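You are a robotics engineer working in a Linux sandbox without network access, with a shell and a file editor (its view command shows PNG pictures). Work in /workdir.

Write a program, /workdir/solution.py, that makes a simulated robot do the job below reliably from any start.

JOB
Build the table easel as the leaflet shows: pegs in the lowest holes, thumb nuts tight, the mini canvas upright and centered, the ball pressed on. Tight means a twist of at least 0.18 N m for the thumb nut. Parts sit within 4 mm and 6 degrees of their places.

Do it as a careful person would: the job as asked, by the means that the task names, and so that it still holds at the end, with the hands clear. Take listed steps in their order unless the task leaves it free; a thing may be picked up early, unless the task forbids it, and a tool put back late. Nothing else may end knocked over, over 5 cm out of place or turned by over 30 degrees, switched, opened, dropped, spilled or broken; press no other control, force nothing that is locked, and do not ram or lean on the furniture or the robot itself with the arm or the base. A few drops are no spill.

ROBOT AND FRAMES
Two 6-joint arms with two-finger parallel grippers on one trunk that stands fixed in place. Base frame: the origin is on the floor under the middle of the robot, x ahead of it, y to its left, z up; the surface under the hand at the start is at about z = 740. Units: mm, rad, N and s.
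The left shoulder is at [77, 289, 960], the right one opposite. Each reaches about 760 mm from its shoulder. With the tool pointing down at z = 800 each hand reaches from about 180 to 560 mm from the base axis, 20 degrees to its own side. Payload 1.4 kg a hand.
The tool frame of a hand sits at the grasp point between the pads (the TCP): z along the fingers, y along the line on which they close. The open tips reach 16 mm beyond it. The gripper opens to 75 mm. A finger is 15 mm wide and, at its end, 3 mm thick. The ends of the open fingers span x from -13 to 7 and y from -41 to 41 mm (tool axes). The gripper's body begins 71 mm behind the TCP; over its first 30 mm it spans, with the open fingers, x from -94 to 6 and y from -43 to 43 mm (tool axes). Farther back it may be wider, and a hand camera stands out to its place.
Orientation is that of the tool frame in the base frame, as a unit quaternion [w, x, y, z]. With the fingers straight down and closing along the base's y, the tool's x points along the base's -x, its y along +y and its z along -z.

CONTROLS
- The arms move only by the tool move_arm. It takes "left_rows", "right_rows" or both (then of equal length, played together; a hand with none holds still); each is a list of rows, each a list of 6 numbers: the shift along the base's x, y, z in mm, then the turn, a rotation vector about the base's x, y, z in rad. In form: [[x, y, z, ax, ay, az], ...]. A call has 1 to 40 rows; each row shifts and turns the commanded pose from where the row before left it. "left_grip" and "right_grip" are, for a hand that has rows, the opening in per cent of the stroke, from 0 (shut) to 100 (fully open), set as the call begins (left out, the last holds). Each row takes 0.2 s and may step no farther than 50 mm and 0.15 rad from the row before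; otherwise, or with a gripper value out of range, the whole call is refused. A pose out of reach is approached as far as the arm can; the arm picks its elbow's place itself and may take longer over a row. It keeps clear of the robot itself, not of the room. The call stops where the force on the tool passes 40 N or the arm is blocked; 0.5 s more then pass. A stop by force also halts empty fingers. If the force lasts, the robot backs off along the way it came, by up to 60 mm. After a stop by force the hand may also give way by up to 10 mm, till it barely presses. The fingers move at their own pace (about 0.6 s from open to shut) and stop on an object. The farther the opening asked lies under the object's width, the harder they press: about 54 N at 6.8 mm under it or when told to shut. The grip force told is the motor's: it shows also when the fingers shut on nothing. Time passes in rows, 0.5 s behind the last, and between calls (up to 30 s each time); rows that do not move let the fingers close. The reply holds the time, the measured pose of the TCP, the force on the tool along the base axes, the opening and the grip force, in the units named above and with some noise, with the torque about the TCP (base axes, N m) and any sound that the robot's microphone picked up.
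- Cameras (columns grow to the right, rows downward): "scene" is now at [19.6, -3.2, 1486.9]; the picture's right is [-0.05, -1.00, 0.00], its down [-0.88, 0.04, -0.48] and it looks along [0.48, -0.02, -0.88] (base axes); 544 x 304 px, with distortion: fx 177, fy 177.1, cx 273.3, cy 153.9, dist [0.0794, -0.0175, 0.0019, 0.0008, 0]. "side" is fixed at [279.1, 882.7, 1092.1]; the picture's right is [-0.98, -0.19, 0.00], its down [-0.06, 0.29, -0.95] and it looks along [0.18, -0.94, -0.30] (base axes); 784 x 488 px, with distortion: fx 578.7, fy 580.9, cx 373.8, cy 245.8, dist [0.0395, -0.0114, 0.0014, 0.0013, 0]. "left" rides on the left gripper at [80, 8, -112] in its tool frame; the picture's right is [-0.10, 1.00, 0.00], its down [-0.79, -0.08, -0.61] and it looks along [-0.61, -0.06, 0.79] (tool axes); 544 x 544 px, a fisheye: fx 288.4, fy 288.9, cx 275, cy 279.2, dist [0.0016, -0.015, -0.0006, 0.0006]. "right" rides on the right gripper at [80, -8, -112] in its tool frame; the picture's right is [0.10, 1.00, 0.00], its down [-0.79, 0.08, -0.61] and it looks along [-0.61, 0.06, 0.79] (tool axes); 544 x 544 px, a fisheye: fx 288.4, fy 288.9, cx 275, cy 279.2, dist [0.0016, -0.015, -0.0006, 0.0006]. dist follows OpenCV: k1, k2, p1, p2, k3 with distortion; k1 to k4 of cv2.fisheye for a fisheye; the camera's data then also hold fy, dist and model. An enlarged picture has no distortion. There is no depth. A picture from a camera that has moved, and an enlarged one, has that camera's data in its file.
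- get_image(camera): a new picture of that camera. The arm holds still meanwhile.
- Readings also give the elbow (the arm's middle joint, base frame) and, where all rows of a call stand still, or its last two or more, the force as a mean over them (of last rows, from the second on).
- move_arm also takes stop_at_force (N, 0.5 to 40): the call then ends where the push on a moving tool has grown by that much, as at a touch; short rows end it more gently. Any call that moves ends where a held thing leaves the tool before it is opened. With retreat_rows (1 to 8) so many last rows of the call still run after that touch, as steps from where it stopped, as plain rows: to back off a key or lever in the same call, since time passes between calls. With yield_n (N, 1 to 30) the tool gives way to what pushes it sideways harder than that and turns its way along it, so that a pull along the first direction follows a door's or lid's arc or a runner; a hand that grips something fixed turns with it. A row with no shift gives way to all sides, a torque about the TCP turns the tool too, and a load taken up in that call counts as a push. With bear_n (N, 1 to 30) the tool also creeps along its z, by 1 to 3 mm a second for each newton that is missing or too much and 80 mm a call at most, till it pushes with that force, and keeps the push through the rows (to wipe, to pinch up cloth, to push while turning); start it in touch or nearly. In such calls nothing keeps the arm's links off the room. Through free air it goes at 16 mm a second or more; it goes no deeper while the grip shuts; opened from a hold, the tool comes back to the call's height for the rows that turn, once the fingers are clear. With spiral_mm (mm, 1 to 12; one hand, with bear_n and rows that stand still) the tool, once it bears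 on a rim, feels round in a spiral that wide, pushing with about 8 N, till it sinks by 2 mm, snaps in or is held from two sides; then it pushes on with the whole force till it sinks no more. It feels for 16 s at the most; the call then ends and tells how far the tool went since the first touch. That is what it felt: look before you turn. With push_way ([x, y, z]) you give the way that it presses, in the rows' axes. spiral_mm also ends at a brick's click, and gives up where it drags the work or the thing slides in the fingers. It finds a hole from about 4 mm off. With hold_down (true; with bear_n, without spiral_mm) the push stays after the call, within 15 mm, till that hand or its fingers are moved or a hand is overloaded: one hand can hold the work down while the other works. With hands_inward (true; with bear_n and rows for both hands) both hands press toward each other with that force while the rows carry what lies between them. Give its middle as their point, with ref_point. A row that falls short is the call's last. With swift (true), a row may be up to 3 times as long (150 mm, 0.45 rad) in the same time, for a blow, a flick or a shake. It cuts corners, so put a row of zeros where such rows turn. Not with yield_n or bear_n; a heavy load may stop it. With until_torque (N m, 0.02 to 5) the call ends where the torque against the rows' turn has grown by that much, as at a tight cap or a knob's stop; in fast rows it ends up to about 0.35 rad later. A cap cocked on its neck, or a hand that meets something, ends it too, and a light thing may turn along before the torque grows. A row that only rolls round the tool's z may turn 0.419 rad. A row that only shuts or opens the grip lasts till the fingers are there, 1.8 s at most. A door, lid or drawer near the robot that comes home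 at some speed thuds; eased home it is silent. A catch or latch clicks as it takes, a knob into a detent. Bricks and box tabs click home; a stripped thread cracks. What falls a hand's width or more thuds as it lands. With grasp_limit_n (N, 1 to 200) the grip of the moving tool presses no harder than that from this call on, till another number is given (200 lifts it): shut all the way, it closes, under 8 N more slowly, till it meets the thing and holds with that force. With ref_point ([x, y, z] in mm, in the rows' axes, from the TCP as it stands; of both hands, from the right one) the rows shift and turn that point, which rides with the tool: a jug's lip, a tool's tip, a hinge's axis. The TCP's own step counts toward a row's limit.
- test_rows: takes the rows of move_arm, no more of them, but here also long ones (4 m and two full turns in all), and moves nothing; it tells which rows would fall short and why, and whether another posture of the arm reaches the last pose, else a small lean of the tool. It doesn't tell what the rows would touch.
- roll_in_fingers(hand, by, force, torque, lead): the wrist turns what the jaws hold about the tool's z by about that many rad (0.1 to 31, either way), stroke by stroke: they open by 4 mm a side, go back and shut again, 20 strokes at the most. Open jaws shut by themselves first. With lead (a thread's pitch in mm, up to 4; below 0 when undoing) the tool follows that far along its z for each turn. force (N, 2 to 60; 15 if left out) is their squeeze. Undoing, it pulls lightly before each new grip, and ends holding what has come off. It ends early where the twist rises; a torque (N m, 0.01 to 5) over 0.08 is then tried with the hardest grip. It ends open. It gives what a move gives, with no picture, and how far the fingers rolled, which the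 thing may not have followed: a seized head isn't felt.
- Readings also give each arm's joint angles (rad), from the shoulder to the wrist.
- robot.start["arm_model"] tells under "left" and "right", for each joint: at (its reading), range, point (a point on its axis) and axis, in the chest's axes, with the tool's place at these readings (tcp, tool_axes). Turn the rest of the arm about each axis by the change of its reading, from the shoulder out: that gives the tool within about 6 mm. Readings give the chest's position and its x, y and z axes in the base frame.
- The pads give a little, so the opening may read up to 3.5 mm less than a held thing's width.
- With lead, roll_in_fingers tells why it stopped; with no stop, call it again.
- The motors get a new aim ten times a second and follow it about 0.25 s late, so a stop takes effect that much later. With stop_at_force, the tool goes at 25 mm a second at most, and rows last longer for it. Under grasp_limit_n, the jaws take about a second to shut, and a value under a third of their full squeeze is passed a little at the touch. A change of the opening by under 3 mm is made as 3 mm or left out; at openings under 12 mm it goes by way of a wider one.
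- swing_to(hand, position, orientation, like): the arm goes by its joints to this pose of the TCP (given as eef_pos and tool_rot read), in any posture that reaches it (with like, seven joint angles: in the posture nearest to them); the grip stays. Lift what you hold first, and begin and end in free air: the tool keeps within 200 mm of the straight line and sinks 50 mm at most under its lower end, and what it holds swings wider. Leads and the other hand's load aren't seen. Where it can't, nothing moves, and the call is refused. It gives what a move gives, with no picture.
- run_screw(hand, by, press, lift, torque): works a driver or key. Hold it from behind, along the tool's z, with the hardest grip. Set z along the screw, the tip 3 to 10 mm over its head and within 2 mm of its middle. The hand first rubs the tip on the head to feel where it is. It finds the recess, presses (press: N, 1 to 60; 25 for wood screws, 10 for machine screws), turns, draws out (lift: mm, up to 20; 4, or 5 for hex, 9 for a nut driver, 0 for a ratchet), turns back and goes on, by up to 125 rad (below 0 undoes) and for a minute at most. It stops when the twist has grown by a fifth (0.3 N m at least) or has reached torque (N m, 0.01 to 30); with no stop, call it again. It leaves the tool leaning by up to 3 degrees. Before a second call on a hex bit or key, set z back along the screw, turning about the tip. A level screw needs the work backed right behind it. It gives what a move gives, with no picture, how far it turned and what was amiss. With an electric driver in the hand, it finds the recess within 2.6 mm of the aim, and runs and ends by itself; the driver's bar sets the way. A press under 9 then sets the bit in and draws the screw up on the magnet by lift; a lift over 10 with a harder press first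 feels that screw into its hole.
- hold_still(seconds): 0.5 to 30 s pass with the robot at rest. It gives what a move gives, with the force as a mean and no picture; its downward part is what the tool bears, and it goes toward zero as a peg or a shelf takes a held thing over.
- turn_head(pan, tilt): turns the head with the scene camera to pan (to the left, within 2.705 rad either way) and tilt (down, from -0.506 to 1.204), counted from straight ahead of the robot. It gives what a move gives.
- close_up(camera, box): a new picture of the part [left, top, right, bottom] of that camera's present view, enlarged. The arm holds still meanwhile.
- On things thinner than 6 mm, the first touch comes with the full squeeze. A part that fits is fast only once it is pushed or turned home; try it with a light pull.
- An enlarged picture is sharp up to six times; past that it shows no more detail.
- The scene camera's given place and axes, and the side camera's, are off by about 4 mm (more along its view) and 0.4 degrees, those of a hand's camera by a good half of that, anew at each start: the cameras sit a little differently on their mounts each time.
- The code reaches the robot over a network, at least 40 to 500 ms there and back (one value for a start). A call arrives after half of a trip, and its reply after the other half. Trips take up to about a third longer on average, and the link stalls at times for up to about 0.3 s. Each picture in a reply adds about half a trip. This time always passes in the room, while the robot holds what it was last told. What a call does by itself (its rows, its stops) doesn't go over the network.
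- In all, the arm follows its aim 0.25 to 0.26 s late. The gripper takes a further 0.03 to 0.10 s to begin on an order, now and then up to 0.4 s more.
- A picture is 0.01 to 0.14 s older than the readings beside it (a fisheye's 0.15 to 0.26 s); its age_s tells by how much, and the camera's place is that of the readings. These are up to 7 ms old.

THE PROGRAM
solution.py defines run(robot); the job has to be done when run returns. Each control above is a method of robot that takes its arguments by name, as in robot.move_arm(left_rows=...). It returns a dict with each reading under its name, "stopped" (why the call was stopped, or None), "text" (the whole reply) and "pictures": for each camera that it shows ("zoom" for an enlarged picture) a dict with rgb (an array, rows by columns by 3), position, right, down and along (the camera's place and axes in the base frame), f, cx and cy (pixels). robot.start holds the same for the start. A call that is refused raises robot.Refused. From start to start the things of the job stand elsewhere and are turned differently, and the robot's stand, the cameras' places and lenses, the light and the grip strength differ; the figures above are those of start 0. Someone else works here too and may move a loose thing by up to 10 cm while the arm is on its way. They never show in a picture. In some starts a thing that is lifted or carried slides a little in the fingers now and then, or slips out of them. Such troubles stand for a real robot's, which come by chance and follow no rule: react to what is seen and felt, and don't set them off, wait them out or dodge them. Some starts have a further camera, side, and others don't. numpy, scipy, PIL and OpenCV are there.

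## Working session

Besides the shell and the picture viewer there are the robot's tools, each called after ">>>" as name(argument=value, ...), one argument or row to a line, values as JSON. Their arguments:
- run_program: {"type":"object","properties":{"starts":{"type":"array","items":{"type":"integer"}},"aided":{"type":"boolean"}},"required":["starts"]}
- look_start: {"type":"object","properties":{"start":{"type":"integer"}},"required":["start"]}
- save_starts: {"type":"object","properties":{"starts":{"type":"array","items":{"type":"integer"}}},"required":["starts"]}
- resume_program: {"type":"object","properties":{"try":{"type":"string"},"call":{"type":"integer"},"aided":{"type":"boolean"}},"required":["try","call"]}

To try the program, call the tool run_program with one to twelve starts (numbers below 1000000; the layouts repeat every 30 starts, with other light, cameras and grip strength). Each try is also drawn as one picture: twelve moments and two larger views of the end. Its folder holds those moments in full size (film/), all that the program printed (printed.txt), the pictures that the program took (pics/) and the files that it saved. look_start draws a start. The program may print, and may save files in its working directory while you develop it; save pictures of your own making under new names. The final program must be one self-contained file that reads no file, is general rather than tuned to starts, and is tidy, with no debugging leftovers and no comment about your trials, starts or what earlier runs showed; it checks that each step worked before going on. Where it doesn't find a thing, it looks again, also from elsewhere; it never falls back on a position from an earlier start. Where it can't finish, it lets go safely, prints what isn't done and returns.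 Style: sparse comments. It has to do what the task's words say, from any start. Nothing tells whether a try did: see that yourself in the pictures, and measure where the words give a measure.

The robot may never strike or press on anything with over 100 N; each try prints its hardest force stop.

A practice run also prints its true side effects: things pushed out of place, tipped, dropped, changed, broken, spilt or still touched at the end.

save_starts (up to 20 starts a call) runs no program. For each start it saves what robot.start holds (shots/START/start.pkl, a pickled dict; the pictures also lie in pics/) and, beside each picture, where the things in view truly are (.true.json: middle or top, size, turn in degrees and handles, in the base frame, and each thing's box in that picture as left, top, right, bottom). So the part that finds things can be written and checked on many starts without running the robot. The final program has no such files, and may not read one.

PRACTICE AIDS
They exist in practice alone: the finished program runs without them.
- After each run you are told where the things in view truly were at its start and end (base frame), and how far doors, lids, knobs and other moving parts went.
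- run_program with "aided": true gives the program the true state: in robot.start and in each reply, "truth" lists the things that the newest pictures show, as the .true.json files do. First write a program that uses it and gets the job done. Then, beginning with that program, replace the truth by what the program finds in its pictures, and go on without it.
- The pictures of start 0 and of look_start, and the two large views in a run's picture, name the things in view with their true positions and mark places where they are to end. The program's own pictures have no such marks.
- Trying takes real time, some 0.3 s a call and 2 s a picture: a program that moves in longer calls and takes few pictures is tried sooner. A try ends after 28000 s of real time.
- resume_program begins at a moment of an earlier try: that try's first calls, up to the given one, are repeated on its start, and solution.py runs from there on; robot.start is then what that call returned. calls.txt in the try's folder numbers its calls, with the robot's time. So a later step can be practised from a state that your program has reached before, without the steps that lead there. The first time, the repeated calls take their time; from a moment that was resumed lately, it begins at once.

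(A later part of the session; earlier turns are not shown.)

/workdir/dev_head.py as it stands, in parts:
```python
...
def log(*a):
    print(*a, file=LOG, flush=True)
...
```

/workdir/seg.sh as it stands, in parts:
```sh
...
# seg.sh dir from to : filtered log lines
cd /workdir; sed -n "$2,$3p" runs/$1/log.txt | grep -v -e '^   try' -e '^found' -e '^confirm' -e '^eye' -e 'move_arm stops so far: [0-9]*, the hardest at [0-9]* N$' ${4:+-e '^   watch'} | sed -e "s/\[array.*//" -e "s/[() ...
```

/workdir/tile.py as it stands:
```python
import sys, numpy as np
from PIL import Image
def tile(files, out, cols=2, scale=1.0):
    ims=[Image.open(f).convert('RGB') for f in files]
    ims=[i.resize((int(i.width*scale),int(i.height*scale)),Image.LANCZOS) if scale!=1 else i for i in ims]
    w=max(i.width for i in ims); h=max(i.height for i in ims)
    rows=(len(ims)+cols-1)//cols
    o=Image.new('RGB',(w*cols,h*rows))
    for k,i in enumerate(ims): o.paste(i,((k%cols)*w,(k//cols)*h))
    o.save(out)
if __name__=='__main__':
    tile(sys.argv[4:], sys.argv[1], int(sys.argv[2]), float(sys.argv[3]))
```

```bash
cd /workdir; cat summ.sh; cat dev_head.py; cat xall.py; cat x10.py; ls runs | tail -30; ls runs/066_start118 | head -20 | tr '\n' ' '
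```

```text
#!/bin/bash
# summ.sh NNN : one short block per start
cd /workdir; for d in runs/$1_*; do echo "== $d miss $(grep -c ^MISS $d/log.txt) stir $(grep -c ^STIR $d/log.txt) jam $(grep -c ^JAM $d/log.txt) staged $(grep -c ^put $d/log.txt) calls $(wc -l < $d/calls.txt) last $(grep ^CLOCK $d/log.txt | tail -1 | cut -d" " -f2-5)"; grep -n -e ^TROUBLE -e ^RESEAT -e ^DONE -e Error -e 'left the tool' -e 'thud' $d/log.txt | cut -c1-110 | head -${2:-8}; grep ^VERDICT $d/log.txt; done

import pickle, time, traceback
LOG = open("log.txt", "w")
np.set_printoptions(precision=2, suppress=True, linewidth=200)
def log(*a):
    print(*a, file=LOG, flush=True)
NAMES={'easel base':'base','easel upright':'upright','ledge peg':'peg','canvas ledge':'ledge','cross rail':'rail','thumb nut':'nut','easel mast':'mast','mini canvas':'canvas','canvas clamp':'clamp','mast ball':'ball','canvas holder':'holder','peg holder':'block'}
def truth_pose(t):
    T=pose(t['centre'],rot(EZ*t['yaw']*DEG)@rot(EX*t['tilt']*DEG))
    if t['name']=='mini canvas': return T@turn(EX,-math.pi/2)@shift(0,0,-75)
    if t['name']=='ledge peg': T=T@turn(EX,math.pi)
    return T@shift(0,0,-t['size'][2]/2)
def aided(robot, cls=None):
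    b = (cls or Planner)(Spy(robot))
    b.things = [new_thing(NAMES[t['name']], truth_pose(t), 1, 1) for t in robot.start['truth'] if t['name'] in NAMES]
    b.of_kind('base')[0].loosen()
    x = b.of_kind('block')[0].T[0, 3] + 340
    b.edge = x - 340 - 95
    b.fixtures = [Node(np.eye(4), shape=Shape(WHITE).solid([(x + a, y, z) for y in (-400, 300) for a, z in ((0, 740), (150, 1010), (250, 740))]).done())]
    for a in b.arms: b.aim_camera(a)
    for a in b.arms: a.follow([PARKED])
    return b

class Spy:
    def __init__(self, robot, calls=0):
        self.__dict__.update(r=robot, calls=calls, start=robot.start, Refused=robot.Refused, last=None, known={})
    def __getattr__(self, name):
        f = getattr(self.r, name)
        def call(**kw):
            self.calls += 1
            r = f(**kw); self.last = r
            if name in ('get_image', 'close_up'):
                for k in {t['name'] for t in r.get('truth', [])}: self.known[k] = [t for t in r['truth'] if t['name'] == k]
            extra = [l for l in r['text'].split('\n') if not l.startswith(('time', 'left_', 'right_', 'chest', 'head', 'left j', 'right j', 'picture', 'truth', 'stops so far')) and l.strip()]
            if extra and name not in ('get_image', 'close_up'): log('   #', self.calls, name, *extra)
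            return r
        return call
class _P(pickle.Pickler):
    def persistent_id(self, o):
        if isinstance(o, Spy): return ('robot',)
        if isinstance(o, type) and globals().get(o.__name__) is o and o.__module__ == __name__: return ('class', o.__name__)
        if isinstance(o, Shape):
            for k, s in SHAPES.items():
                if s is o: return ('shape', k)
        if isinstance(o, Seat): return ('seat', SEATS.index(o))
def save(tag, b, **more):
    with open(f'state_{tag}.pkl', 'wb') as f: _P(f).dump((b, b.robot.calls, more))
    log('SAVED', tag, 'call', b.robot.calls)
def load(robot, path):
    spy = Spy(robot)
    class U(pickle.Unpickler):
        def persistent_load(self, p):
            return spy if p[0] == 'robot' else globals()[p[1]] if p[0] == 'class' else SHAPES[p[1]] if p[0] == 'shape' else SEATS[p[1]]
    b, spy.calls, more = U(open('/workdir/runs/' + path, 'rb')).load()
    b.__dict__.setdefault("aligned", True)
    return b, more
def truth(b, *kinds):
    return [(NAMES[t['name']], t['centre'], t['yaw'], t['tilt']) for t in b.robot.get_image(camera='scene')['truth'] if NAMES.get(t['name']) in kinds]
SHOWN = [0]
def show(fit, views):
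    ims = []
    for view in views:
        im = view.rgb.copy()
        for t in fit.traces:
            if t.view is not view: continue
            for p, h in zip(t.uv + t.offsets()[:, None] * t.across, t.hit):
                cv2.circle(im, tuple(int(round(c * 16)) for c in p), 12, (0, 255, 0) if h > .3 else (255, 0, 255), -1, cv2.LINE_AA, 4)
        ims.append(cv2.resize(im, (544, 544)) if im.shape[:2] != (544, 544) else im)
    SHOWN[0] += 1
    cv2.imwrite(f'w{SHOWN[0]:03d}.jpg', np.hstack(ims)[..., ::-1]); log('     shown', SHOWN[0])
def judge(b, n, fresh=False):
    if fresh and 'truth' in b.robot.start: b.robot.get_image(camera='scene')
    T = b.robot.known
    if 'easel base' not in T: return ''
    seat = SEATS[n]; t = T['easel base'][0]
    beam = truth_pose(t) @ BEAM
    want = apply(seat.poses[0], SHAPES[seat.kind].centre)
    c = [apply(inv(beam), t['centre']) - want for name, ts in T.items() if NAMES.get(name) == seat.kind for t in ts]
    return f"{seat.kind}{np.round(min(c, key=norm), 0).astype(int).tolist()}".replace(' ', '') if c else seat.kind + '?'
def run(robot):
    job(Builder(Spy(robot)), -4)
def job(b, first, last=99):
    t0 = time.time()
    try:
        for n, (name, step, attempts) in list(enumerate(b.building() + b.tidying() + b.checking(), -4))[first + 4:last + 5]:
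            b.persist(step, attempts); save('p' if n == -2 else f'{n + 1}', b)
            log('CLOCK', n, name.split()[-1], round(time.time() - t0), round(time.process_time()), *[judge(b, k).lstrip('abcdefghijklmnopqrstuvwxyz') for k in range(min(n + 1, 12))])
        log('DONE', round(time.time() - t0), round(time.process_time()))
    except Exception:
        log('FAILED', traceback.format_exc())
    b.stand_back()
    log('VERDICT', *[judge(b, n, n == 0) for n in range(12)])
062_start140
062_start141
062_start144
062_start145
062_start146
062_start147
062_start148
062_start149
063_start118
063_start150
063_start151
063_start152
063_start153
063_start154
063_start155
063_start156
063_start157
063_start158
064_start158
065_start158
066_start118
066_start152
066_start158
066_start159
066_start160
066_start161
066_start171
066_start172
066_start174
066_start181
calls.txt film film.png log.txt pics printed.txt solution.py state_-2.pkl state_-3.pkl state_0.pkl state_0h123.pkl state_1.pkl state_1h167.pkl state_2.pkl state_2h220.pkl state_3.pkl state_3h282.pkl state_4.pkl state_4h321.pkl state_4h369.pkl 
```

```bash
cd /workdir; cat > t_tmp.py <<'E'
import glob,re,numpy as np
from collections import defaultdict,Counter
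best=defaultdict(list); jam=[]; tr=Counter()
for f in sorted(glob.glob('runs/0[56]*_*/log.txt')):
    L=open(f).read().split('\n')
    kind=None
    for i,l in enumerate(L):
        if l.startswith('   watch'):
            kind=l.split()[1]
            q=re.findall(r"\('(\w+)', ([\d.]+)\)",l)
            if float(q[0][1])>0.4:
                best[kind].append((max(float(v) for k,v in q[1:]),f))
        if l.startswith(' sight'): last=l
        if l.startswith('JAM'):
            v=np.array(last[last.index('[')+1:last.index(']')].split(),float)
            o=-v[1] if kind=='peg' else v[2]
            if o>4: jam.append((kind,o,f))
        if l.startswith('TROUBLE') and not f.startswith('runs/066_start118'): tr[l[:70].strip()]+=1
for k,v in best.items():
    a=np.array([x[0] for x in v]); print(k,len(a),np.percentile(a,[0,0.5,2,10,50]).round(2), Counter(x[1][5:-8] for x in v if x[0]<0.7).most_common(6))
print(jam)
for k,n in tr.most_common(): print(n,k)
E
python t_tmp.py | sed 's/np.float64//g'
```

```text
upright 653 [0.66 0.73 0.76 0.81 0.89] [('066_start160', 1)]
peg 685 [0.71 0.78 0.84 0.88 0.94] []
ledge 336 [0.25 0.44 0.49 0.86 0.92] [('066_start118', 19)]
rail 694 [0.51 0.57 0.74 0.9  0.95] [('066_start181', 9)]
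nut 1333 [0.82 0.84 0.87 0.91 0.95] []
mast 502 [0.86 0.87 0.91 0.93 0.96] []
canvas 658 [0.8  0.83 0.85 0.88 0.93] []
clamp 446 [0.72 0.75 0.81 0.86 0.93] []
ball 665 [0.83 0.85 0.88 0.9  0.95] []
[('mast', (5.76), 'runs/052_start66/log.txt'), ('ledge', (100.26), 'runs/066_start118/log.txt'), ('mast', (8.13), 'runs/066_start152/log.txt'), ('mast', (8.55), 'runs/066_start152/log.txt'), ('mast', (8.3), 'runs/066_start152/log.txt')]
16 TROUBLE the peg isn't where it was
12 TROUBLE the peg can't be found
7 TROUBLE the canvas lies so that it can't be taken
7 TROUBLE the fingers don't get down to the peg
6 TROUBLE the mast lies the other way round
5 TROUBLE the clamp isn't where it was
5 TROUBLE the nut isn't where it was
5 TROUBLE the canvas is held badly
5 TROUBLE the right arm was stopped: stopped in row 40 (right hand): the
4 TROUBLE the canvas holder isn't back in its place
4 TROUBLE the fingers missed the peg
4 TROUBLE the right arm was stopped: out of reach
3 TROUBLE the ledge isn't where it was
3 TROUBLE the upright isn't where it was
3 TROUBLE the canvas can't be made out in its place
3 TROUBLE the rail doesn't go in
2 TROUBLE the right arm was stopped: stopped in row 27 (right hand): the
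2 TROUBLE the ball isn't where it was
2 TROUBLE the left arm was stopped: stopped in row 5 (left hand): the he
2 TROUBLE the fingers missed the base
1 TROUBLE the ledge has slipped from the fingers
1 TROUBLE the peg has slipped from the fingers
1 TROUBLE the rail has slipped from the fingers
1 TROUBLE the clamp isn't in the fingers as it should be
1 TROUBLE the nut has slipped from the fingers
1 TROUBLE no grip gets the peg to its place
1 TROUBLE the canvas doesn't go in
1 TROUBLE the fingers missed the clamp
1 TROUBLE the left hand's camera doesn't find the parts where the head s
1 TROUBLE the peg can't be moved
1 TROUBLE the peg can't be taken hold of again
1 TROUBLE the clamp can't be made out at the easel
1 TROUBLE the left arm was stopped: stopped in row 30 (left hand): the h
1 TROUBLE the upright lies the other way round
1 TROUBLE the upright doesn't go in
1 TROUBLE the mast has slipped from the fingers
1 TROUBLE the mast doesn't go in
1 TROUBLE the left arm was stopped: stopped in row 40 (left hand): the h
```

```bash
cd /workdir; grep -n "" runs/066_start181/log.txt | sed -n '/SAVED 4h/,/SAVED 6 /p' | grep -v shown | sed 's/\[array.*//' | cut -c1-200 | head -110
```

```text
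318:SAVED 4h298 call 298
319:   watch ledge 0.91 [('ledge', 0.92), ('base', 0.87), ('upright', 0.83), ('upright', 0.84), ('peg', 0.81), ('peg', 0.0)] 
321: sight [ -0.57  -0.71 104.95  -0.16   0.03   0.23] at 99.4 [ 0.2  0.6 -0.1]
322:   watch ledge 0.92 [('ledge', 0.91), ('base', 0.89), ('upright', 0.85), ('upright', 0.87), ('peg', 0.77), ('peg', 0.0)] 
324: sight [ -1.87  -1.67 100.99   0.24   0.76   0.29] at 99.4 [ 0.9  1.6 13. ]
325:STIR
326:   watch ledge 0.89 [('ledge', 0.93), ('base', 0.93), ('upright', 0.83), ('upright', 0.93), ('peg', 0.67), ('peg', 0.0)] 
328: sight [ 0.18  0.85 96.44  0.03 -4.26 -0.03] at 99.4 [ 1.12 -0.61  4.01]
329:   watch ledge 0.91 [('ledge', 0.93), ('base', 0.91), ('upright', 0.64), ('upright', 0.75), ('peg', 0.82), ('peg', 0.34)] 
331: sight [ 1.22 -1.09 -1.68 -0.99 -0.63  0.82] at 10 [1.2 0.5 3.9]
332:   rivals [-0.92  3.    6.    9.   12.  ] [1.48 0.85 1.04 0.87 0.88]
333:   watch ledge 0.94 [('ledge', 0.96), ('base', 0.83), ('upright', 0.79), ('upright', 0.9), ('peg', 0.81), ('peg', 0.71)] 
335: seated [ 0.24  0.03 -0.92  2.76 -0.21  0.24]
336:SAVED 5 call 324
337:CLOCK 4 ledge 519 76 [0,0,0] [0,1,0] [-1,-1,0] [-1,-1,0] [0,0,-1]
338:DIRECT rail right 0.84 [[-0.99, 0.0, 0.13, -1.4], [0.0, 1.0, 0.0, 0.0], [-0.13, 0.0, -0.99, 18.65]]
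339:look rail 0.99 [1.49] [-0.13  1.24  0.    0.    0.    0.2 ] [-0.01 -0.04 -0.08 -0.    0.09 -0.  ]
340:look rail 0.99 [1.49] [ 0.02 -0.37  0.    0.    0.   -0.06] [ 0.02  0.12  0.05 -0.    0.03 -0.  ]
341:at grip [ 0.95 -0.3   0.3  -0.21  0.09  0.26] None [1.1  0.19 1.15]
342:shut 28.2 29 [-2.72 -0.4   0.26]
343:hold rail 0.98 [ 0.09 -0.05  1.23 -0.   -0.14 -0.29] 28.2
344:line up [0.]
345:hold rail 0.86 [ 0.06  0.02 -0.18 -0.33 -0.18 -0.29] 28.2
346:eye 678 4 2.5 295 [-0.1  -0.78 -0.61] [ 0.06  0.62 -0.78]
347:   watch rail 0.67 [('rail', 0.8), ('base', 0.63), ('upright', 0.09), ('upright', 0.15), ('peg', 0.0), ('peg', 0.0), ('ledge', 0.58)] 
349: sight [ 0.46 -6.02 47.75  0.24  0.74 -0.14] at 27.599999999999994 [-0.05 -0.28 -0.11]
350:SAVED 5h342 call 342
351:SIZE UP [ 6.14 16.8 ]
352:   watch rail 0.69 [('rail', 0.89), ('base', 0.62), ('upright', 0.18), ('upright', 0.2), ('peg', 0.79), ('peg', 0.24), ('ledge', 0.63)] 
354: sight [ 0.98 55.17 43.79  1.45 -0.12 -0.18] at 27.599999999999994 [3.72 1.52 0.39]
355:   watch rail 0.88 [('rail', 0.9), ('base', 0.7), ('upright', 0.11), ('upright', 0.19), ('peg', 0.0), ('peg', 0.0), ('ledge', 0.76)] 
357: sight [-0.48  0.95 33.57 -0.81  0.35  0.08] at 27.599999999999994 [-1.4 -1.3 -1.8]
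358:   watch rail 0.86 [('rail', 0.9), ('base', 0.7), ('upright', 0.1), ('upright', 0.21), ('peg', 0.0), ('peg', 0.0), ('ledge', 0.77)] 
360: sight [ 0.91  0.09 32.   -0.51 -0.04 -0.09] at 27.599999999999994 [-2.  -0.7 -1.6]
361:   watch rail 0.87 [('rail', 0.9), ('base', 0.7), ('upright', 0.1), ('upright', 0.2), ('peg', 0.0), ('peg', 0.0), ('ledge', 0.77)] 
363: sight [ 0.67 -0.69 30.3  -0.17  0.03  0.22] at 27.599999999999994 [-2.7 -1.4 -0.4]
364:   watch rail 0.85 [('rail', 0.89), ('base', 0.7), ('upright', 0.26), ('upright', 0.21), ('peg', 0.0), ('peg', 0.0), ('ledge', 0.76)] 
366: sight [ 0.8   2.32 30.66 -1.1   3.05 -1.53] at 27.599999999999994 [-1.3  0.6  6.7]
367:STIR
368:   watch rail 0.85 [('rail', 0.9), ('base', 0.73), ('upright', 0.45), ('upright', 0.19), ('peg', 0.0), ('peg', 0.0), ('ledge', 0.74)] 
370: sight [ 3.05  0.92 25.53  0.31  3.99 -0.5 ] at 27.599999999999994 [ 0.75  0.47 -0.14]
371:   watch rail 0.71 [('rail', 0.8), ('base', 0.51), ('upright', 0.53), ('upright', 0.11), ('peg', 0.0), ('peg', 0.0), ('ledge', 0.46)] 
373: sight [ 1.74  1.68 30.51  0.1   0.12 -0.44] at 27.599999999999994 [1.6 1.  0. ]
374:   watch rail 0.72 [('rail', 0.79), ('base', 0.51), ('upright', 0.19), ('upright', 0.12), ('peg', 0.0), ('peg', 0.0), ('ledge', 0.48)] 
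376: sight [ 0.65  0.03 33.46  0.64 -1.96  1.28] at 27.599999999999994 [-0.9 -0.4  0.2]
377:   watch rail 0.72 [('rail', 0.8), ('base', 0.53), ('upright', 0.41), ('upright', 0.13), ('peg', 0.0), ('peg', 0.0), ('ledge', 0.51)] 
379: sight [ 0.09  0.57 29.69 -0.76 -1.83  0.38] at 27.599999999999994 [ 1.1 -0.1  5.1]
380:STIR
381:   watch rail 0.75 [('rail', 0.82), ('base', 0.51), ('upright', 0.39), ('upright', 0.46), ('peg', 0.0), ('peg', 0.0), ('ledge', 0.49)] 
383: sight [ 1.54  5.   29.79 -1.61 -1.74  2.2 ] at 27.599999999999994 [-2.89 -1.61  6.13]
384:MISS
385:SIZE UP [ 3.75 16.89]
386:   watch rail 0.69 [('rail', 0.87), ('base', 0.56), ('upright', 0.34), ('upright', 0.38), ('peg', 0.63), ('peg', 0.22), ('ledge', 0.59)] 
388: sight [ 0.39 54.16 43.73  0.53  0.28 -0.95] at 27.599999999999994 [3.07 1.5  0.57]
389:   watch rail 0.86 [('rail', 0.88), ('base', 0.69), ('upright', 0.38), ('upright', 0.39), ('peg', 0.0), ('peg', 0.0), ('ledge', 0.66)] 
391: sight [-0.36 -0.46 35.06 -0.02  0.55  0.06] at 27.599999999999994 [-1.   0.9  0.4]
392:   watch rail 0.84 [('rail', 0.88), ('base', 0.7), ('upright', 0.42), ('upright', 0.36), ('peg', 0.0), ('peg', 0.0), ('ledge', 0.68)] 
394: sight [-4.36 -0.46 30.85 -0.36  4.14  0.07] at 27.599999999999994 [0.4 1.3 6.9]
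395:STIR
396:   watch rail 0.77 [('rail', 0.82), ('base', 0.71), ('upright', 0.47), ('upright', 0.35), ('peg', 0.0), ('peg', 0.0), ('ledge', 0.69)] 
398: sight [ 4.2  -2.05 32.35 -0.03  6.53  0.1 ] at 27.599999999999994 [0.97 0.8  5.45]
399:MISS
400:SIZE UP [15.4  15.16]
401:   watch rail 0.82 [('rail', 0.89), ('base', 0.66), ('upright', 0.4), ('upright', 0.42), ('peg', 0.0), ('peg', 0.0), ('ledge', 0.49)] 
403: sight [  0.93 -55.45  45.44   0.43  -0.88   0.33] at 27.599999999999994 [-1.45 -0.2  -1.13]
404:   watch rail 0.78 [('rail', 0.84), ('base', 0.77), ('upright', 0.33), ('upright', 0.5), ('peg', 0.0), ('peg', 0.0), ('ledge', 0.66)] 
406: sight [ 0.32 -1.71 31.82 -0.07  0.07  0.23] at 27.599999999999994 [-0.4  0.4  0.9]
407:   watch rail 0.8 [('rail', 0.86), ('base', 0.74), ('upright', 0.34), ('upright', 0.52), ('peg', 0.0), ('peg', 0.0), ('ledge', 0.67)] 
409: sight [-0.06 -1.32 30.39 -0.42 -0.06  0.18] at 27.599999999999994 [2.7 1.6 0.9]
410:   watch rail 0.84 [('rail', 0.88), ('base', 0.76), ('upright', 0.53), ('upright', 0.53), ('peg', 0.0), ('peg', 0.0), ('ledge', 0.7)] 
412: sight [-2.01 -5.46 29.89  0.43  1.92  1.32] at 27.599999999999994 [0.2 0.6 6.6]
413:STIR
414:   watch rail 0.79 [('rail', 0.87), ('base', 0.73), ('upright', 0.4), ('upright', 0.53), ('peg', 0.0), ('peg', 0.0), ('ledge', 0.7)] 
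416: sight [ 4.37 -2.12 31.68 -0.54  5.54 -0.61] at 27.599999999999994 [1.88 0.21 6.26]
417:MISS
418:SIZE UP [15.36 15.25]
419:   watch rail 0.77 [('rail', 0.86), ('base', 0.71), ('upright', 0.3), ('upright', 0.58), ('peg', 0.0), ('peg', 0.0), ('ledge', 0.49)] 
421: sight [ -0.03 -53.72  47.06   0.49  -0.15  -0.22] at 27.599999999999994 [-4.97 -1.16 -2.36]
422:   watch rail 0.79 [('rail', 0.87), ('base', 0.74), ('upright', 0.44), ('upright', 0.53), ('peg', 0.0), ('peg', 0.0), ('ledge', 0.7)] 
424: sight [ 2.71  0.33 32.01 -0.13 -0.4  -0.29] at 27.599999999999994 [1.3 1.1 0.5]
425:   watch rail 0.8 [('rail', 0.87), ('base', 0.74), ('upright', 0.44), ('upright', 0.49), ('peg', 0.0), ('peg', 0.0), ('ledge', 0.7)] 
427: sight [ 1.92 -0.   31.52 -0.2  -0.24 -0.16] at 27.599999999999994 [-2.2  0.   2. ]
428:   watch rail 0.82 [('rail', 0.87), ('base', 0.74), ('upright', 0.43), ('upright', 0.49), ('peg', 0.0), ('peg', 0.0), ('ledge', 0.69)] 
430: sight [ 1.68 -0.24 31.52 -0.34 -0.22 -0.25] at 27.599999999999994 [0.6 0.  5.8]
431:   watch rail 0.78 [('rail', 0.86), ('base', 0.74), ('upright', 0.43), ('upright', 0.54), ('peg', 0.0), ('peg', 0.0), ('ledge', 0.7)] 
433: sight [-0.98 -1.02 31.22 -0.36  4.37 -0.14] at 27.599999999999994 [-1.2  0.   6.8]
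434:STIR
435:   watch rail 0.48 [('rail', 0.69), ('base', 0.74), ('upright', 0.44), ('upright', 0.56), ('peg', 0.0), ('peg', 0.0), ('ledge', 0.74)] 
437: sight [ 0.54 -0.62 31.74 -0.74  6.34  0.52] at 27.599999999999994 [1.4  0.23 5.13]
438:MISS
439:SIZE UP [15.6  15.48]
440:   watch rail 0.6 [('rail', 0.77), ('base', 0.62), ('upright', 0.56), ('upright', 0.57), ('peg', 0.0), ('peg', 0.0), ('ledge', 0.51)] 
442: sight [ -2.32 -55.76  41.44   1.15   0.14   0.96] at 27.599999999999994 [1.52 0.03 0.16]
443:   watch rail 0.67 [('rail', 0.79), ('base', 0.75), ('upright', 0.45), ('upright', 0.52), ('peg', 0.0), ('peg', 0.0), ('ledge', 0.61)] 
445: sight [ 0.39  0.2  32.08  0.04 -0.04  0.04] at 27.599999999999994 [1.6 0.2 0.1]
446:   watch rail 0.7 [('rail', 0.8), ('base', 0.76), ('upright', 0.46), ('upright', 0.51), ('peg', 0.0), ('peg', 0.0), ('ledge', 0.63)] 
448: sight [-0.05  0.47 30.8   0.01 -0.06 -0.08] at 27.599999999999994 [ 0.3  0.3 -0.2]
449:   watch rail 0.72 [('rail', 0.82), ('base', 0.75), ('upright', 0.61), ('upright', 0.54), ('peg', 0.0), ('peg', 0.0), ('ledge', 0.64)] 
451: sight [-1.63 -0.19 29.63 -1.05  0.36 -0.42] at 27.599999999999994 [1.  0.9 5.9]
452:STIR
453:   watch rail 0.7 [('rail', 0.81), ('base', 0.79), ('upright', 0.57), ('upright', 0.62), ('peg', 0.0), ('peg', 0.0), ('ledge', 0.66)] 
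455: sight [-0.8  -0.31 29.8  -0.16  2.82  0.18] at 27.599999999999994 [ 1.16 -0.07  6.04]
456:MISS
457:TROUBLE the rail doesn't go in 
458:SAVED t522 call 522
459:hold rail 0.86 [ 0.82 -0.05 -0.14 -0.   -0.07 -0.3 ] 28.2
460:   # 531 move_arm stopped in row 4 (right hand): the force on the tool changed by as much as was asked; the commanded pose now lies on the row's line, as far along as the tool got
461:put stopped in row 4 (right hand): the force on the tool changed by as much as was asked; the commanded pose now lies on the row's line, as far along as the tool got [ 3.2 -1.9  0.2] [-0.39  0.81 
462:stand 0.8797239119342525
463:confirm base 0.88 0.98
```

```bash
cd /workdir; grep -n "" runs/066_start152/log.txt | sed -n '/SAVED 8 /,/SAVED 9 /p' | grep -v -e shown -e confirm -e "stand " | sed 's/\[array.*//' | cut -c1-170 | head -90
```

```text
529:SAVED 8 call 548
530:CLOCK 7 nut 958 109 [-1,1,0] [-1,0,0] [0,-1,0] [-1,-2,0] [-2,0,-1] [0,2,1] [0,1,1] [-1,1,0]
531:DIRECT mast left 2.09 [[0.0, -1.0, 0.0, 0.0], [-0.0, 0.0, 1.0, -12.0], [-1.0, -0.0, -0.0, 185.0]]
532:look mast 0.71 [0.71 0.71] [-7.15 -0.   -1.69 -0.    0.24 -0.  ] [ 0.06  0.35  0.06 -0.02 -0.01  0.02]
533:TROUBLE the mast lies the other way round 
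534:SAVED t551 call 551
541:DIRECT mast left 2.09 [[0.0, -1.0, 0.0, 0.0], [-0.0, 0.0, 1.0, -12.0], [-1.0, -0.0, -0.0, 185.0]]
542:look mast 0.89 [0.86 0.96] [-0.19 -0.   -5.56 -0.    0.08 -0.  ] [ 0.23  0.03  0.6  -0.    0.02  0.  ]
543:TROUBLE the mast lies the other way round 
544:SAVED t560 call 560
551:DIRECT mast left 5.28 [[-0.0, 1.0, 0.0, 0.0], [0.38, 0.0, 0.92, -13.08], [0.92, 0.0, -0.38, 190.42]]
552:STAGED False ('left', np.float64(3.09), array([310.21, 555.98, 746.  ]))
553:look mast 0.67 [0.7  0.68 0.68] [-0.26 -0.   -0.18 -0.    0.14 -0.  ] [ 0.01  0.02  0.21 -0.    0.01 -0.  ]
554:look mast 0.67 [0.7] [ 0.11  0.    0.01  0.   -0.02  0.  ] [-0.   -0.04 -0.05  0.   -0.01  0.  ]
555:at grip [-0.12 -0.56  1.22 -0.13  0.16 -0.15] None [-0.17 -0.2   1.36]
556:shut 20.9 22 [-0.9  -0.88  0.25]
557:hold mast 0.6 [-0.07  1.84 -0.54  0.87  0.14 -0.11] 20.9
558:hold mast 0.6 [-0.11  2.2  -0.87  1.2   0.18 -0.03] 20.9
559:hold mast 0.59 [-0.12  2.28 -3.41  1.22  0.18 -0.03] 20.9
560:hold mast 0.61 [-0.09  0.42 -0.12  0.24  0.11 -0.02] 20.9
561:hold mast 0.61 [-0.11  0.47 -0.43  0.34  0.13  0.  ] 20.9
562:hold mast 0.6 [-0.11  0.47 -3.45  0.3   0.12 -0.  ] 20.9
563:put None [-0.82 -0.05  2.28] [-0.05 -0.95  0.52  0.13  0.07  0.13]
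564:DIRECT mast left 2.1 [[0.0, -1.0, 0.0, 0.0], [-0.0, 0.0, 1.0, -12.0], [-1.0, -0.0, -0.0, 185.0]]
565:look mast 0.78 [0.77 0.78] [-1.01 -0.   -0.1   0.   -0.3   0.  ] [ 0.01  0.04  0.34 -0.01 -0.03  0.  ]
566:TROUBLE the mast lies the other way round 
567:SAVED t586 call 586
574:DIRECT mast left 2.1 [[0.0, -1.0, 0.0, 0.0], [-0.0, 0.0, 1.0, -12.0], [-1.0, -0.0, -0.0, 185.0]]
575:look mast 0.93 [0.92 0.97] [ 0.65 -0.   -3.2  -0.    0.32 -0.  ] [ 0.13 -0.02  0.57 -0.01 -0.01 -0.  ]
576:TROUBLE the mast lies the other way round 
577:SAVED t595 call 595
584:DIRECT mast left 3.24 [[0.0, -1.0, 0.0, 0.0], [-0.5, 0.0, 0.87, -12.86], [-0.87, -0.0, -0.5, 192.42]]
585:look mast 0.82 [0.89 0.78 0.87] [ 1.34 -0.   -7.17 -0.    0.18 -0.  ] [-0.51  0.11  0.15 -0.02 -0.09 -0.01]
586:look mast 0.83 [0.92] [-0.16 -0.   -1.6  -0.    0.11 -0.  ] [-0.68  0.01 -0.04 -0.01 -0.08 -0.01]
587:at grip [ 0.47 -1.78  1.95 -0.12 -0.08 -0.08] None [-0.23 -0.39  1.3 ]
588:shut 21.1 22 [-0.92 -0.21  0.86]
589:hold mast 0.85 [-0.13  1.61 -0.01 -0.22 -0.09  0.1 ] 21.1
590:line up [0.01]
591:hold mast 0.9 [-0.01  1.24  0.01  0.41 -0.11  0.08] 21.1
592:eye 739 41 2.67 209 [ 0.74  0.6  -0.31] [-0.01 -0.5  -0.87]
593:   watch mast 0.86 [('mast', 0.88), ('base', 0.88), ('upright', 0.9), ('upright', 0.88), ('peg', 0.56), ('peg', 0.0), ('ledge', 0.98), ('rail', 0.86), ('nut', 0.89), 
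595: sight [  1.07   0.96 180.73   0.29   0.43  -0.48] at 164.4 [ 0.03 -0.01  0.12]
596:SAVED 8h616 call 616
597:   watch mast 0.89 [('mast', 0.9), ('base', 0.86), ('upright', 0.9), ('upright', 0.87), ('peg', 0.56), ('peg', 0.44), ('ledge', 0.95), ('rail', 0.94), ('nut', 0.89), 
599: sight [  0.73  -0.64 167.35  -0.33  -0.09  -0.32] at 164.4 [ 2.5 -0.2  2.8]
600:   watch mast 0.94 [('mast', 0.97), ('base', 0.87), ('upright', 0.9), ('upright', 0.86), ('peg', 0.57), ('peg', 0.56), ('ledge', 0.95), ('rail', 0.96), ('nut', 0.88),
602: sight [  0.72  -0.68 158.49  -0.21   0.08  -0.17] at 164.4 [ 2.7 -0.9  1.7]
603:   watch mast 0.73 [('mast', 0.8), ('base', 0.94), ('upright', 0.96), ('upright', 0.97), ('peg', 0.6), ('peg', 0.0), ('ledge', 0.96), ('rail', 0.97), ('nut', 0.88), (
605: sight [-0.37 -0.01 72.96  0.58 -0.47  0.02] at 69.0 [-0.6  0.1  0.5]
606:   watch mast 0.95 [('mast', 0.95), ('base', 0.93), ('upright', 0.97), ('upright', 0.96), ('peg', 0.57), ('peg', 0.75), ('ledge', 0.93), ('rail', 0.95), ('nut', 0.87)
608: sight [-0.48  0.15 61.94 -0.02 -0.17  0.21] at 69.0 [ 2.2 -0.8 -0.4]
609:   watch mast 0.97 [('mast', 0.96), ('base', 0.94), ('upright', 0.98), ('upright', 0.97), ('peg', 0.68), ('peg', 0.83), ('ledge', 0.94), ('rail', 0.89), ('nut', 0.8),
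611: sight [-0.31  0.17 26.28  0.15  0.36  0.21] at 24.0 [ 1.7 -0.7  0.9]
612:   watch mast 0.95 [('mast', 0.96), ('base', 0.94), ('upright', 0.98), ('upright', 0.96), ('peg', 0.68), ('peg', 0.82), ('ledge', 0.9), ('rail', 0.89), ('nut', 0.77),
614: sight [ 0.26 -0.03 20.43  0.    0.18 -0.07] at 24.0 [-0.8 -0.8  0.2]
615:   watch mast 0.75 [('mast', 0.77), ('base', 0.77), ('upright', 0.97), ('upright', 0.95), ('peg', 0.47), ('peg', 0.0), ('ledge', 0.98), ('rail', 0.94), ('nut', 0.8), 
617: sight [-0.02 -0.35  8.13 -0.38 -0.05  0.1 ] at 230 [-1.3  1.9  8.3]
618:JAM
619:   watch mast 0.74 [('mast', 0.75), ('base', 0.82), ('upright', 0.96), ('upright', 0.95), ('peg', 0.54), ('peg', 0.0), ('ledge', 0.96), ('rail', 0.95), ('nut', 0.82),
621: sight [-0.44 -0.52  8.55 -0.54  0.38 -0.38] at 230 [1.56 0.28 5.33]
622:JAM
623:   watch mast 0.79 [('mast', 0.78), ('base', 0.84), ('upright', 0.96), ('upright', 0.95), ('peg', 0.57), ('peg', 0.0), ('ledge', 0.95), ('rail', 0.94), ('nut', 0.84),
625: sight [-0.59 -0.66  8.3  -0.59  0.36 -0.44] at 230 [-1.85  1.23  4.98]
626:JAM
627:   rivals [ 8.41  0.    3.    6.   12.  ] [0.86 1.29 0.94 0.84 0.76]
628:   watch mast 0.91 [('mast', 0.92), ('base', 0.0), ('upright', 0.98), ('upright', 0.97), ('peg', 0.0), ('peg', 0.0), ('ledge', 0.91), ('rail', 0.94), ('nut', 0.81), (
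630: seated [-0.08  0.08 -1.16 -0.28 -0.11  0.21]
631:SAVED 9 call 661
```

```bash
cd /workdir; grep -n "shown" runs/066_start181/log.txt | sed -n '1,200p' | awk -F: '$1>330 && $1<360'; grep -n "" runs/066_start181/log.txt | sed -n '347p;352p;463,485p' | cut -c1-330; grep -h "^look \(mast\|upright\|ledge\|clamp\|peg\)" runs/0[56]*/log.txt | python -c "
import sys,numpy as np
from collections import defaultdict
D=defaultdict(list)
for l in sys.stdin:
    v=np.array(l[l.index('[')+1:l.index(']')].split(),float)
    if len(v)>1 and float(l.split()[2])>0.55: D[l.split()[1]].append(v[0]-0.02-v[1])
for k,v in D.items(): print(k,len(v),np.sort(v)[:14].round(2),np.median(v))
"
```

```text
334:     shown 32
348:     shown 33
353:     shown 34
356:     shown 35
359:     shown 36
347:   watch rail 0.67 [('rail', 0.8), ('base', 0.63), ('upright', 0.09), ('upright', 0.15), ('peg', 0.0), ('peg', 0.0), ('ledge', 0.58)] [array([ 0.37, -2.89, -1.81, -0.93,  0.39,  0.12]), array([ 4.4 , -1.98, -2.03,  0.28, -0.11,  1.13])]
352:   watch rail 0.69 [('rail', 0.89), ('base', 0.62), ('upright', 0.18), ('upright', 0.2), ('peg', 0.79), ('peg', 0.24), ('ledge', 0.63)] [array([-0.04, -0.37, -0.67, -0.25, -0.12,  0.07]), array([ 1.08, -0.85, -0.41, -0.09, -0.03, -0.03])]
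463:confirm base 0.88 0.98
464:confirm mast 0.97 0.89
465:confirm rail 0.97 0.97
466:confirm block 0.97 0.98
467:confirm clamp 0.95 0.97
468:confirm nut 0.96 0.91
469:confirm nut 0.92 0.9
470:confirm ball 0.86 0.99
471:DIRECT rail right 1.11 [[-0.97, 0.0, 0.26, -2.95], [0.0, 1.0, 0.0, 0.0], [-0.26, 0.0, -0.97, 19.01]]
472:look rail 0.99 [1.49] [0.7  0.08 0.   0.   0.   0.29] [ 0.08  0.    0.15 -0.    0.1  -0.  ]
473:look rail 0.99 [1.49] [-0.58  0.    0.    0.    0.   -0.22] [-0.27  0.   -0.25  0.01  0.06 -0.01]
474:at grip [-0.59 -0.19  0.78  0.23  0.22  0.16] None [-3.25  0.82  0.52]
475:shut 28.0 29 [-2.06  0.04  0.93]
476:hold rail 0.97 [ 0.24 -0.06 -0.03 -0.19 -0.09 -0.1 ] 28.0
477:line up [0.]
478:hold rail 0.86 [ 0.07 -0.02 -0.15 -0.12 -0.16 -0.13] 28.0
479:eye 665 3 2.31 299 [ 0.74 -0.5  -0.46] [ 0.06  0.71 -0.7 ]
480:   watch rail 0.74 [('rail', 0.88), ('base', 0.76), ('upright', 0.85), ('upright', 0.84), ('peg', 0.49), ('peg', 0.0), ('ledge', 0.95)] [array([-0.38, -0.58, -1.6 ,  0.15,  0.22,  0.09]), array([-0.33, -1.6 , -1.75, -0.15,  0.19, -0.27])]
481:     shown 64
482: sight [ 1.56  0.62 46.49 -0.09  0.32  0.62] at 27.599999999999994 [-1.27 -1.42 -0.51]
483:SAVED 5h557 call 557
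484:SIZE UP [16.44 13.68]
485:   watch rail 0.77 [('rail', 0.89), ('base', 0.96), ('upright', 0.85), ('upright', 0.84), ('peg', 0.61), ('peg', 0.0), ('ledge', 0.97)] [array([ 0.44, -0.18,  0.52, -0.39, -0.03, -0.11]), array([-0.38,  0.93,  0.71, -0.04,  0.29, -0.11])]
ledge 119 [0.49 0.53 0.56 0.57 0.58 0.59 0.59 0.6  0.6  0.6  0.6  0.6  0.61 0.61] 0.72
upright 110 [-0.46  0.51  0.58  0.66  0.68  0.68  0.69  0.69  0.7   0.7   0.7   0.7
  0.71  0.71] 0.7849999999999999
peg 181 [0.54 0.63 0.67 0.67 0.68 0.68 0.69 0.7  0.7  0.71 0.71 0.71 0.72 0.72] 0.8300000000000001
mast 63 [-0.26 -0.24 -0.12 -0.07 -0.03 -0.02 -0.    0.09  0.09  0.1   0.1   0.11
  0.11  0.11] 0.1499999999999999
clamp 67 [0.23 0.27 0.28 0.29 0.3  0.3  0.31 0.34 0.34 0.38 0.39 0.4  0.4  0.41] 0.45999999999999996
```

```bash
cd /workdir; python tile.py tmp/a.png 1 1 runs/066_start181/w032.jpg runs/066_start181/w033.jpg; sed -n 322,345p runs/066_start181/calls.txt | cut -c1-100
```

```text
322 682.0 s close_up
323 682.2 s close_up
324 690.2 s move_arm
325 695.0 s move_arm
326 695.1 s close_up
327 696.9 s move_arm
328 697.1 s close_up
329 699.1 s move_arm
330 700.7 s move_arm
331 702.3 s move_arm
332 702.5 s get_image
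333 711.3 s move_arm
334 714.8 s move_arm
335 714.9 s get_image
336 719.9 s move_arm
337 720.0 s get_image
338 720.1 s close_up
339 720.3 s close_up
340 720.5 s close_up
341 720.7 s close_up
342 720.9 s close_up
343 724.4 s move_arm
344 724.5 s get_image
345 724.7 s close_up
```

View /workdir/tmp/a.png

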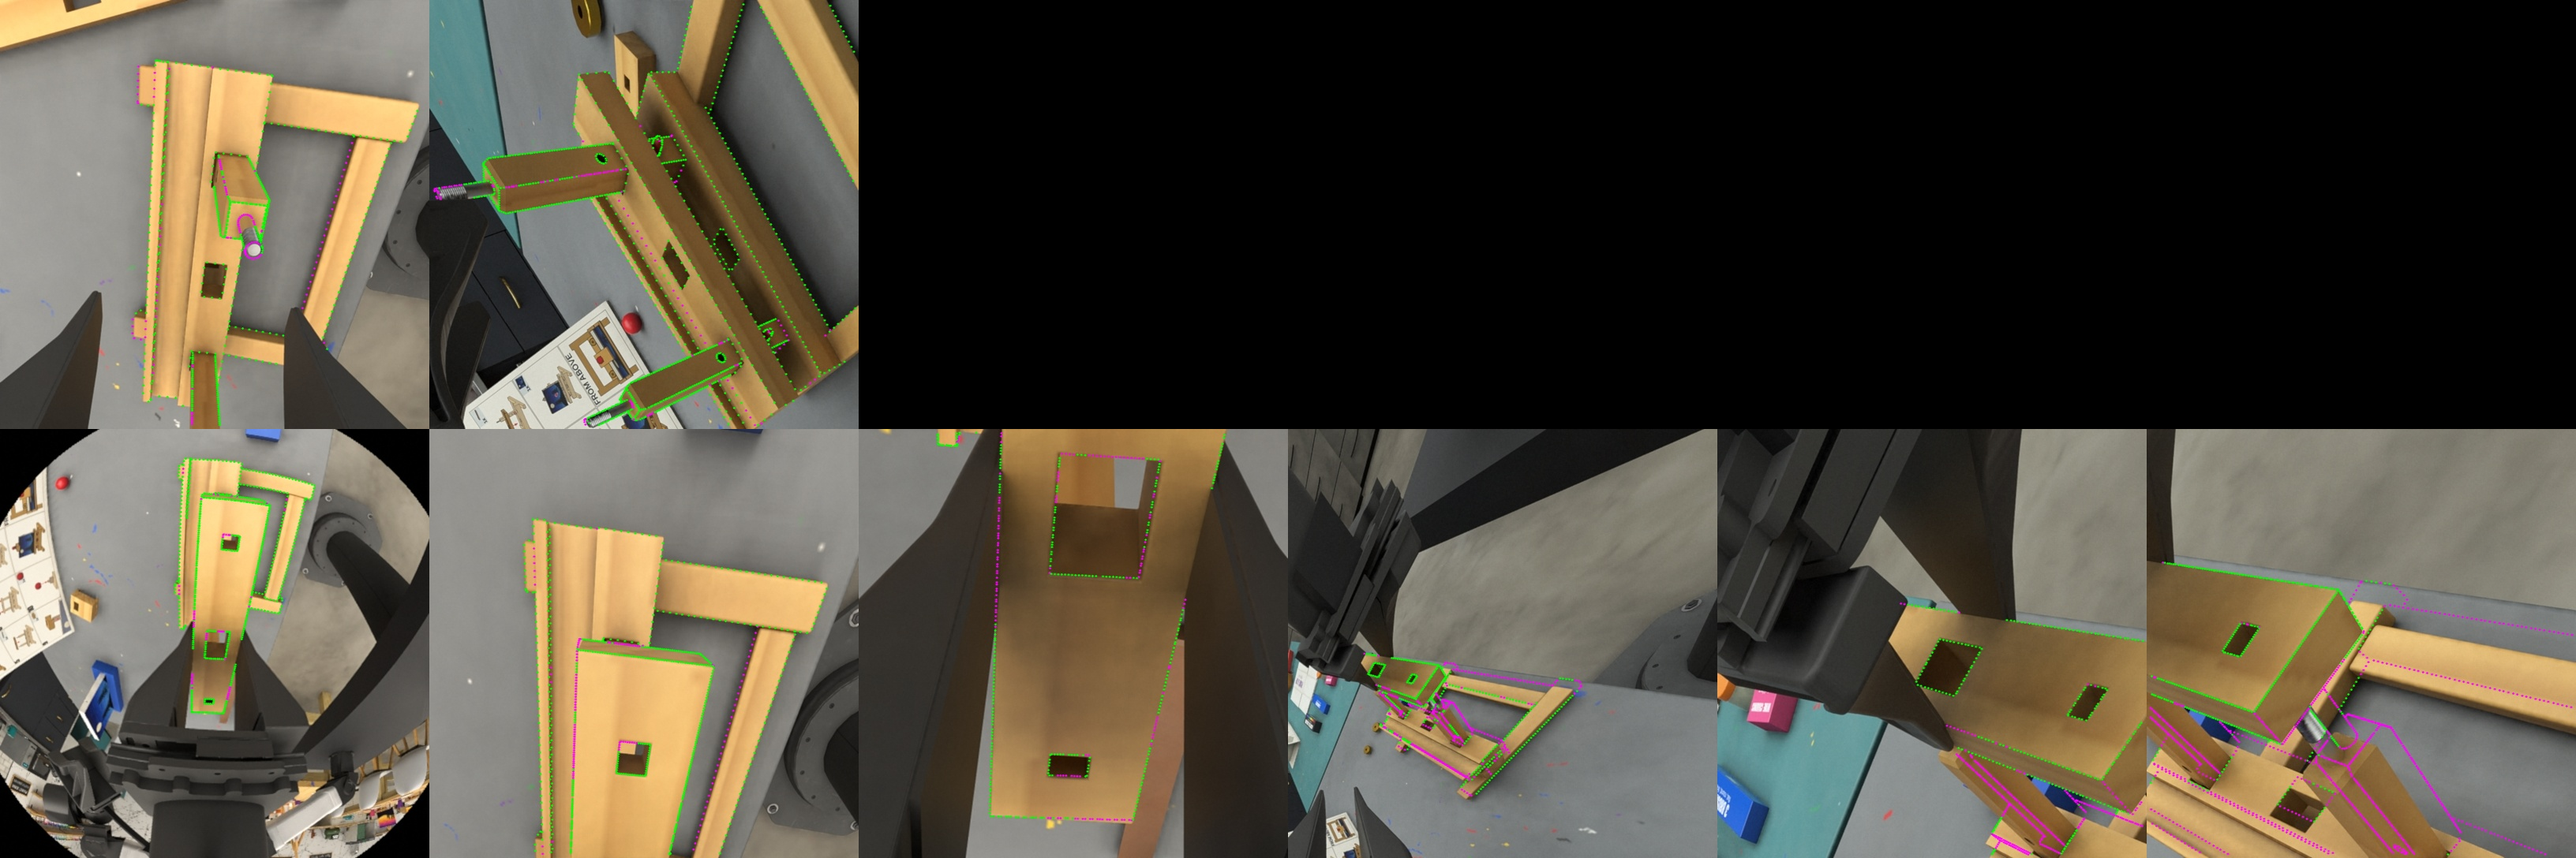

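```bash
cd /workdir; cat off.py; cat t_replay.py; ls runs/066_start181/pics | head -5
```

```text
exec(open('/workdir/fake.py').read())
from PIL import Image
class Null:
    calls=0
    class Refused(Exception): pass
def save(*a,**k): pass
def load(path):
    class U(pickle.Unpickler):
        def persistent_load(self, p):
            return Null() if p[0] == 'robot' else globals()[p[1]] if p[0] == 'class' else SHAPES[p[1]] if p[0] == 'shape' else SEATS[p[1]]
    b, calls, more = U(open('/workdir/runs/' + path, 'rb')).load()
    return b
def pic_of(d,call):
    calls=[l.split() for l in open(f'/workdir/runs/{d}/calls.txt')]
    pc=[int(c[0]) for c in calls if c[3] in('close_up','get_image')]
    pics=sorted([p for p in glob.glob(f'/workdir/runs/{d}/pics/*.png') if not p.split('/')[-1].startswith('000_')],key=lambda p:int(p.split('/')[-1].split('_')[0]))
    p=dict(zip(pc[len(pc)-len(pics):],pics))[call]
    j=json.load(open(p[:-4]+'.json')); j['rgb']=np.array(Image.open(p).convert('RGB'))
    return View(j)
def write(*ims): cv2.imwrite('/workdir/tmp/a.png',np.hstack(ims)[...,::-1])
exec(open('/workdir/off.py').read())
import re
class Stop(Exception): pass
def replay(d, tag, first, until):
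    last = [0]
    b = load(f'{d}/state_{tag}.pkl')
    text = open(f'/workdir/runs/{d}/log.txt').read()
    c0 = int(re.search(rf'SAVED {tag} call (\d+)', text).group(1))
    calls = [l.split() for l in open(f'/workdir/runs/{d}/calls.txt')]
    pcs = [int(c[0]) for c in calls if c[3] in ('close_up', 'get_image') and c0 < int(c[0]) <= until]
    extra = sum(c > first for c in pcs)
    r = FakeRobot(0)
    r.calls = 0
    for a in b.arms:
        r.T[a.hand] = a.aim; r.r[a.hand + '_finger_gap'] = a.gap; a.robot = r
    b.robot = r
    start = {h: View({**json.load(open(f'/workdir/runs/{d}/pics/000_{h}.json')), 'rgb': np.zeros((544, 544, 3))}).T for h in SIDE}
    move = r.move_arm
    def move_arm(**kw):
        out = move(**kw)
        for h in SIDE:
            if out[h + '_finger_gap'] < 5: out[h + '_finger_gap'] = r.r[h + '_finger_gap'] = 17.4
        return out
    r.move_arm = move_arm
    def snap(arm, points=None):
        who = sys._getframe(1).f_code.co_name
        if who == 'find_hold':
            if len(pcs) > 2 + extra: last[0] = pcs.pop(0)
            c = last[0]
        else:
            while who != 'look_at' and len(pcs) > 2 + extra: pcs.pop(0)
            if not pcs: raise Stop
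            c = pcs.pop(0)
        view = pic_of(d, c)
        sign = 1 if arm.hand == 'left' else -1
        read = view.T @ inv(NOMINAL[arm.hand])
        q = Rotation.from_matrix(read[:3, :3]).as_quat()
        r.T[arm.hand] = arm.aim = read
        r.r[arm.hand + '_eef_pos'] = read[:3, 3]; r.r[arm.hand + '_tool_rot'] = [q[3], *q[:3]]
        r.r[arm.hand + '_joint angles'] = np.insert(joints_for(arm.hand, read)[0], 2, 0)
        arm.take(dict(r.r))
        view.node = arm.lens; arm.loosen()
        return view
    Arm.snap = snap
    return b
s0 = pickle.load(open('/workdir/shots/0/start.pkl', 'rb'))
NOMINAL = {h: inv(from_reading(s0[h + '_eef_pos'], s0[h + '_tool_rot'])) @ View(s0['pictures'][h]).T for h in SIDE}
def overlay(fit, views, name):
    ims = []
    for view in views:
        im = view.rgb.copy()
        for t in fit.traces:
            if t.view is not view: continue
            for p, h in zip(t.uv + t.offsets()[:, None] * t.across, t.hit):
                cv2.circle(im, tuple(int(round(c * 16)) for c in p), 12, (0, 255, 0) if h > .3 else (255, 0, 255), -1, cv2.LINE_AA, 4)
        ims.append(cv2.resize(im, (544, 544)))
    cv2.imwrite(name, np.hstack(ims)[..., ::-1])
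if __name__ == '__main__':
    VERB[0] = True
    def log(*a):
        if a[0] in ('look', 'hold', ' sight', '   watch', ' seated', '   rivals', '   sideways'): print(*[str(x)[:64] for x in a[:5 if a[0] != '   watch' else 4]])
    FIT0 = Bench.fit
    for d in sys.argv[2:]:
        n = [0]
        def show(fit, views):
            n[0] += 1; overlay(fit, views, f'/workdir/tmp/r_{d[-3:]}_{n[0]}.jpg')
        first = sorted(glob.glob(f'/workdir/runs/{d}/state_9h*'))[0]
        print('==', d, re.findall(r'canvas\[.*?\]', open(f'/workdir/runs/{d}/log.txt').read())[-1:])
        fit0 = Bench.fit
        def fit1(self, views, targets, reach, rounds=3):
            f = FIT0(self, views, targets, reach, rounds)
            if len(views) == 1 and reach <= 4: show(f, views)
            return f
        Bench.fit = fit1
        first = int(re.findall(r'9h(\d+)', first)[0])
        done = int(re.search(r'SAVED 10 call (\d+)', open(f'/workdir/runs/{d}/log.txt').read()).group(1))
        b = replay(d, '9', first, min(done, first + int(sys.argv[1])))
        b.__dict__.setdefault('aligned', True)
        try: b.install(SEATS[9])
        except (Stop, Trouble) as e: print('  end', e)
000_left.json
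000_left.png
000_right.json
000_right.png
000_scene.json
```

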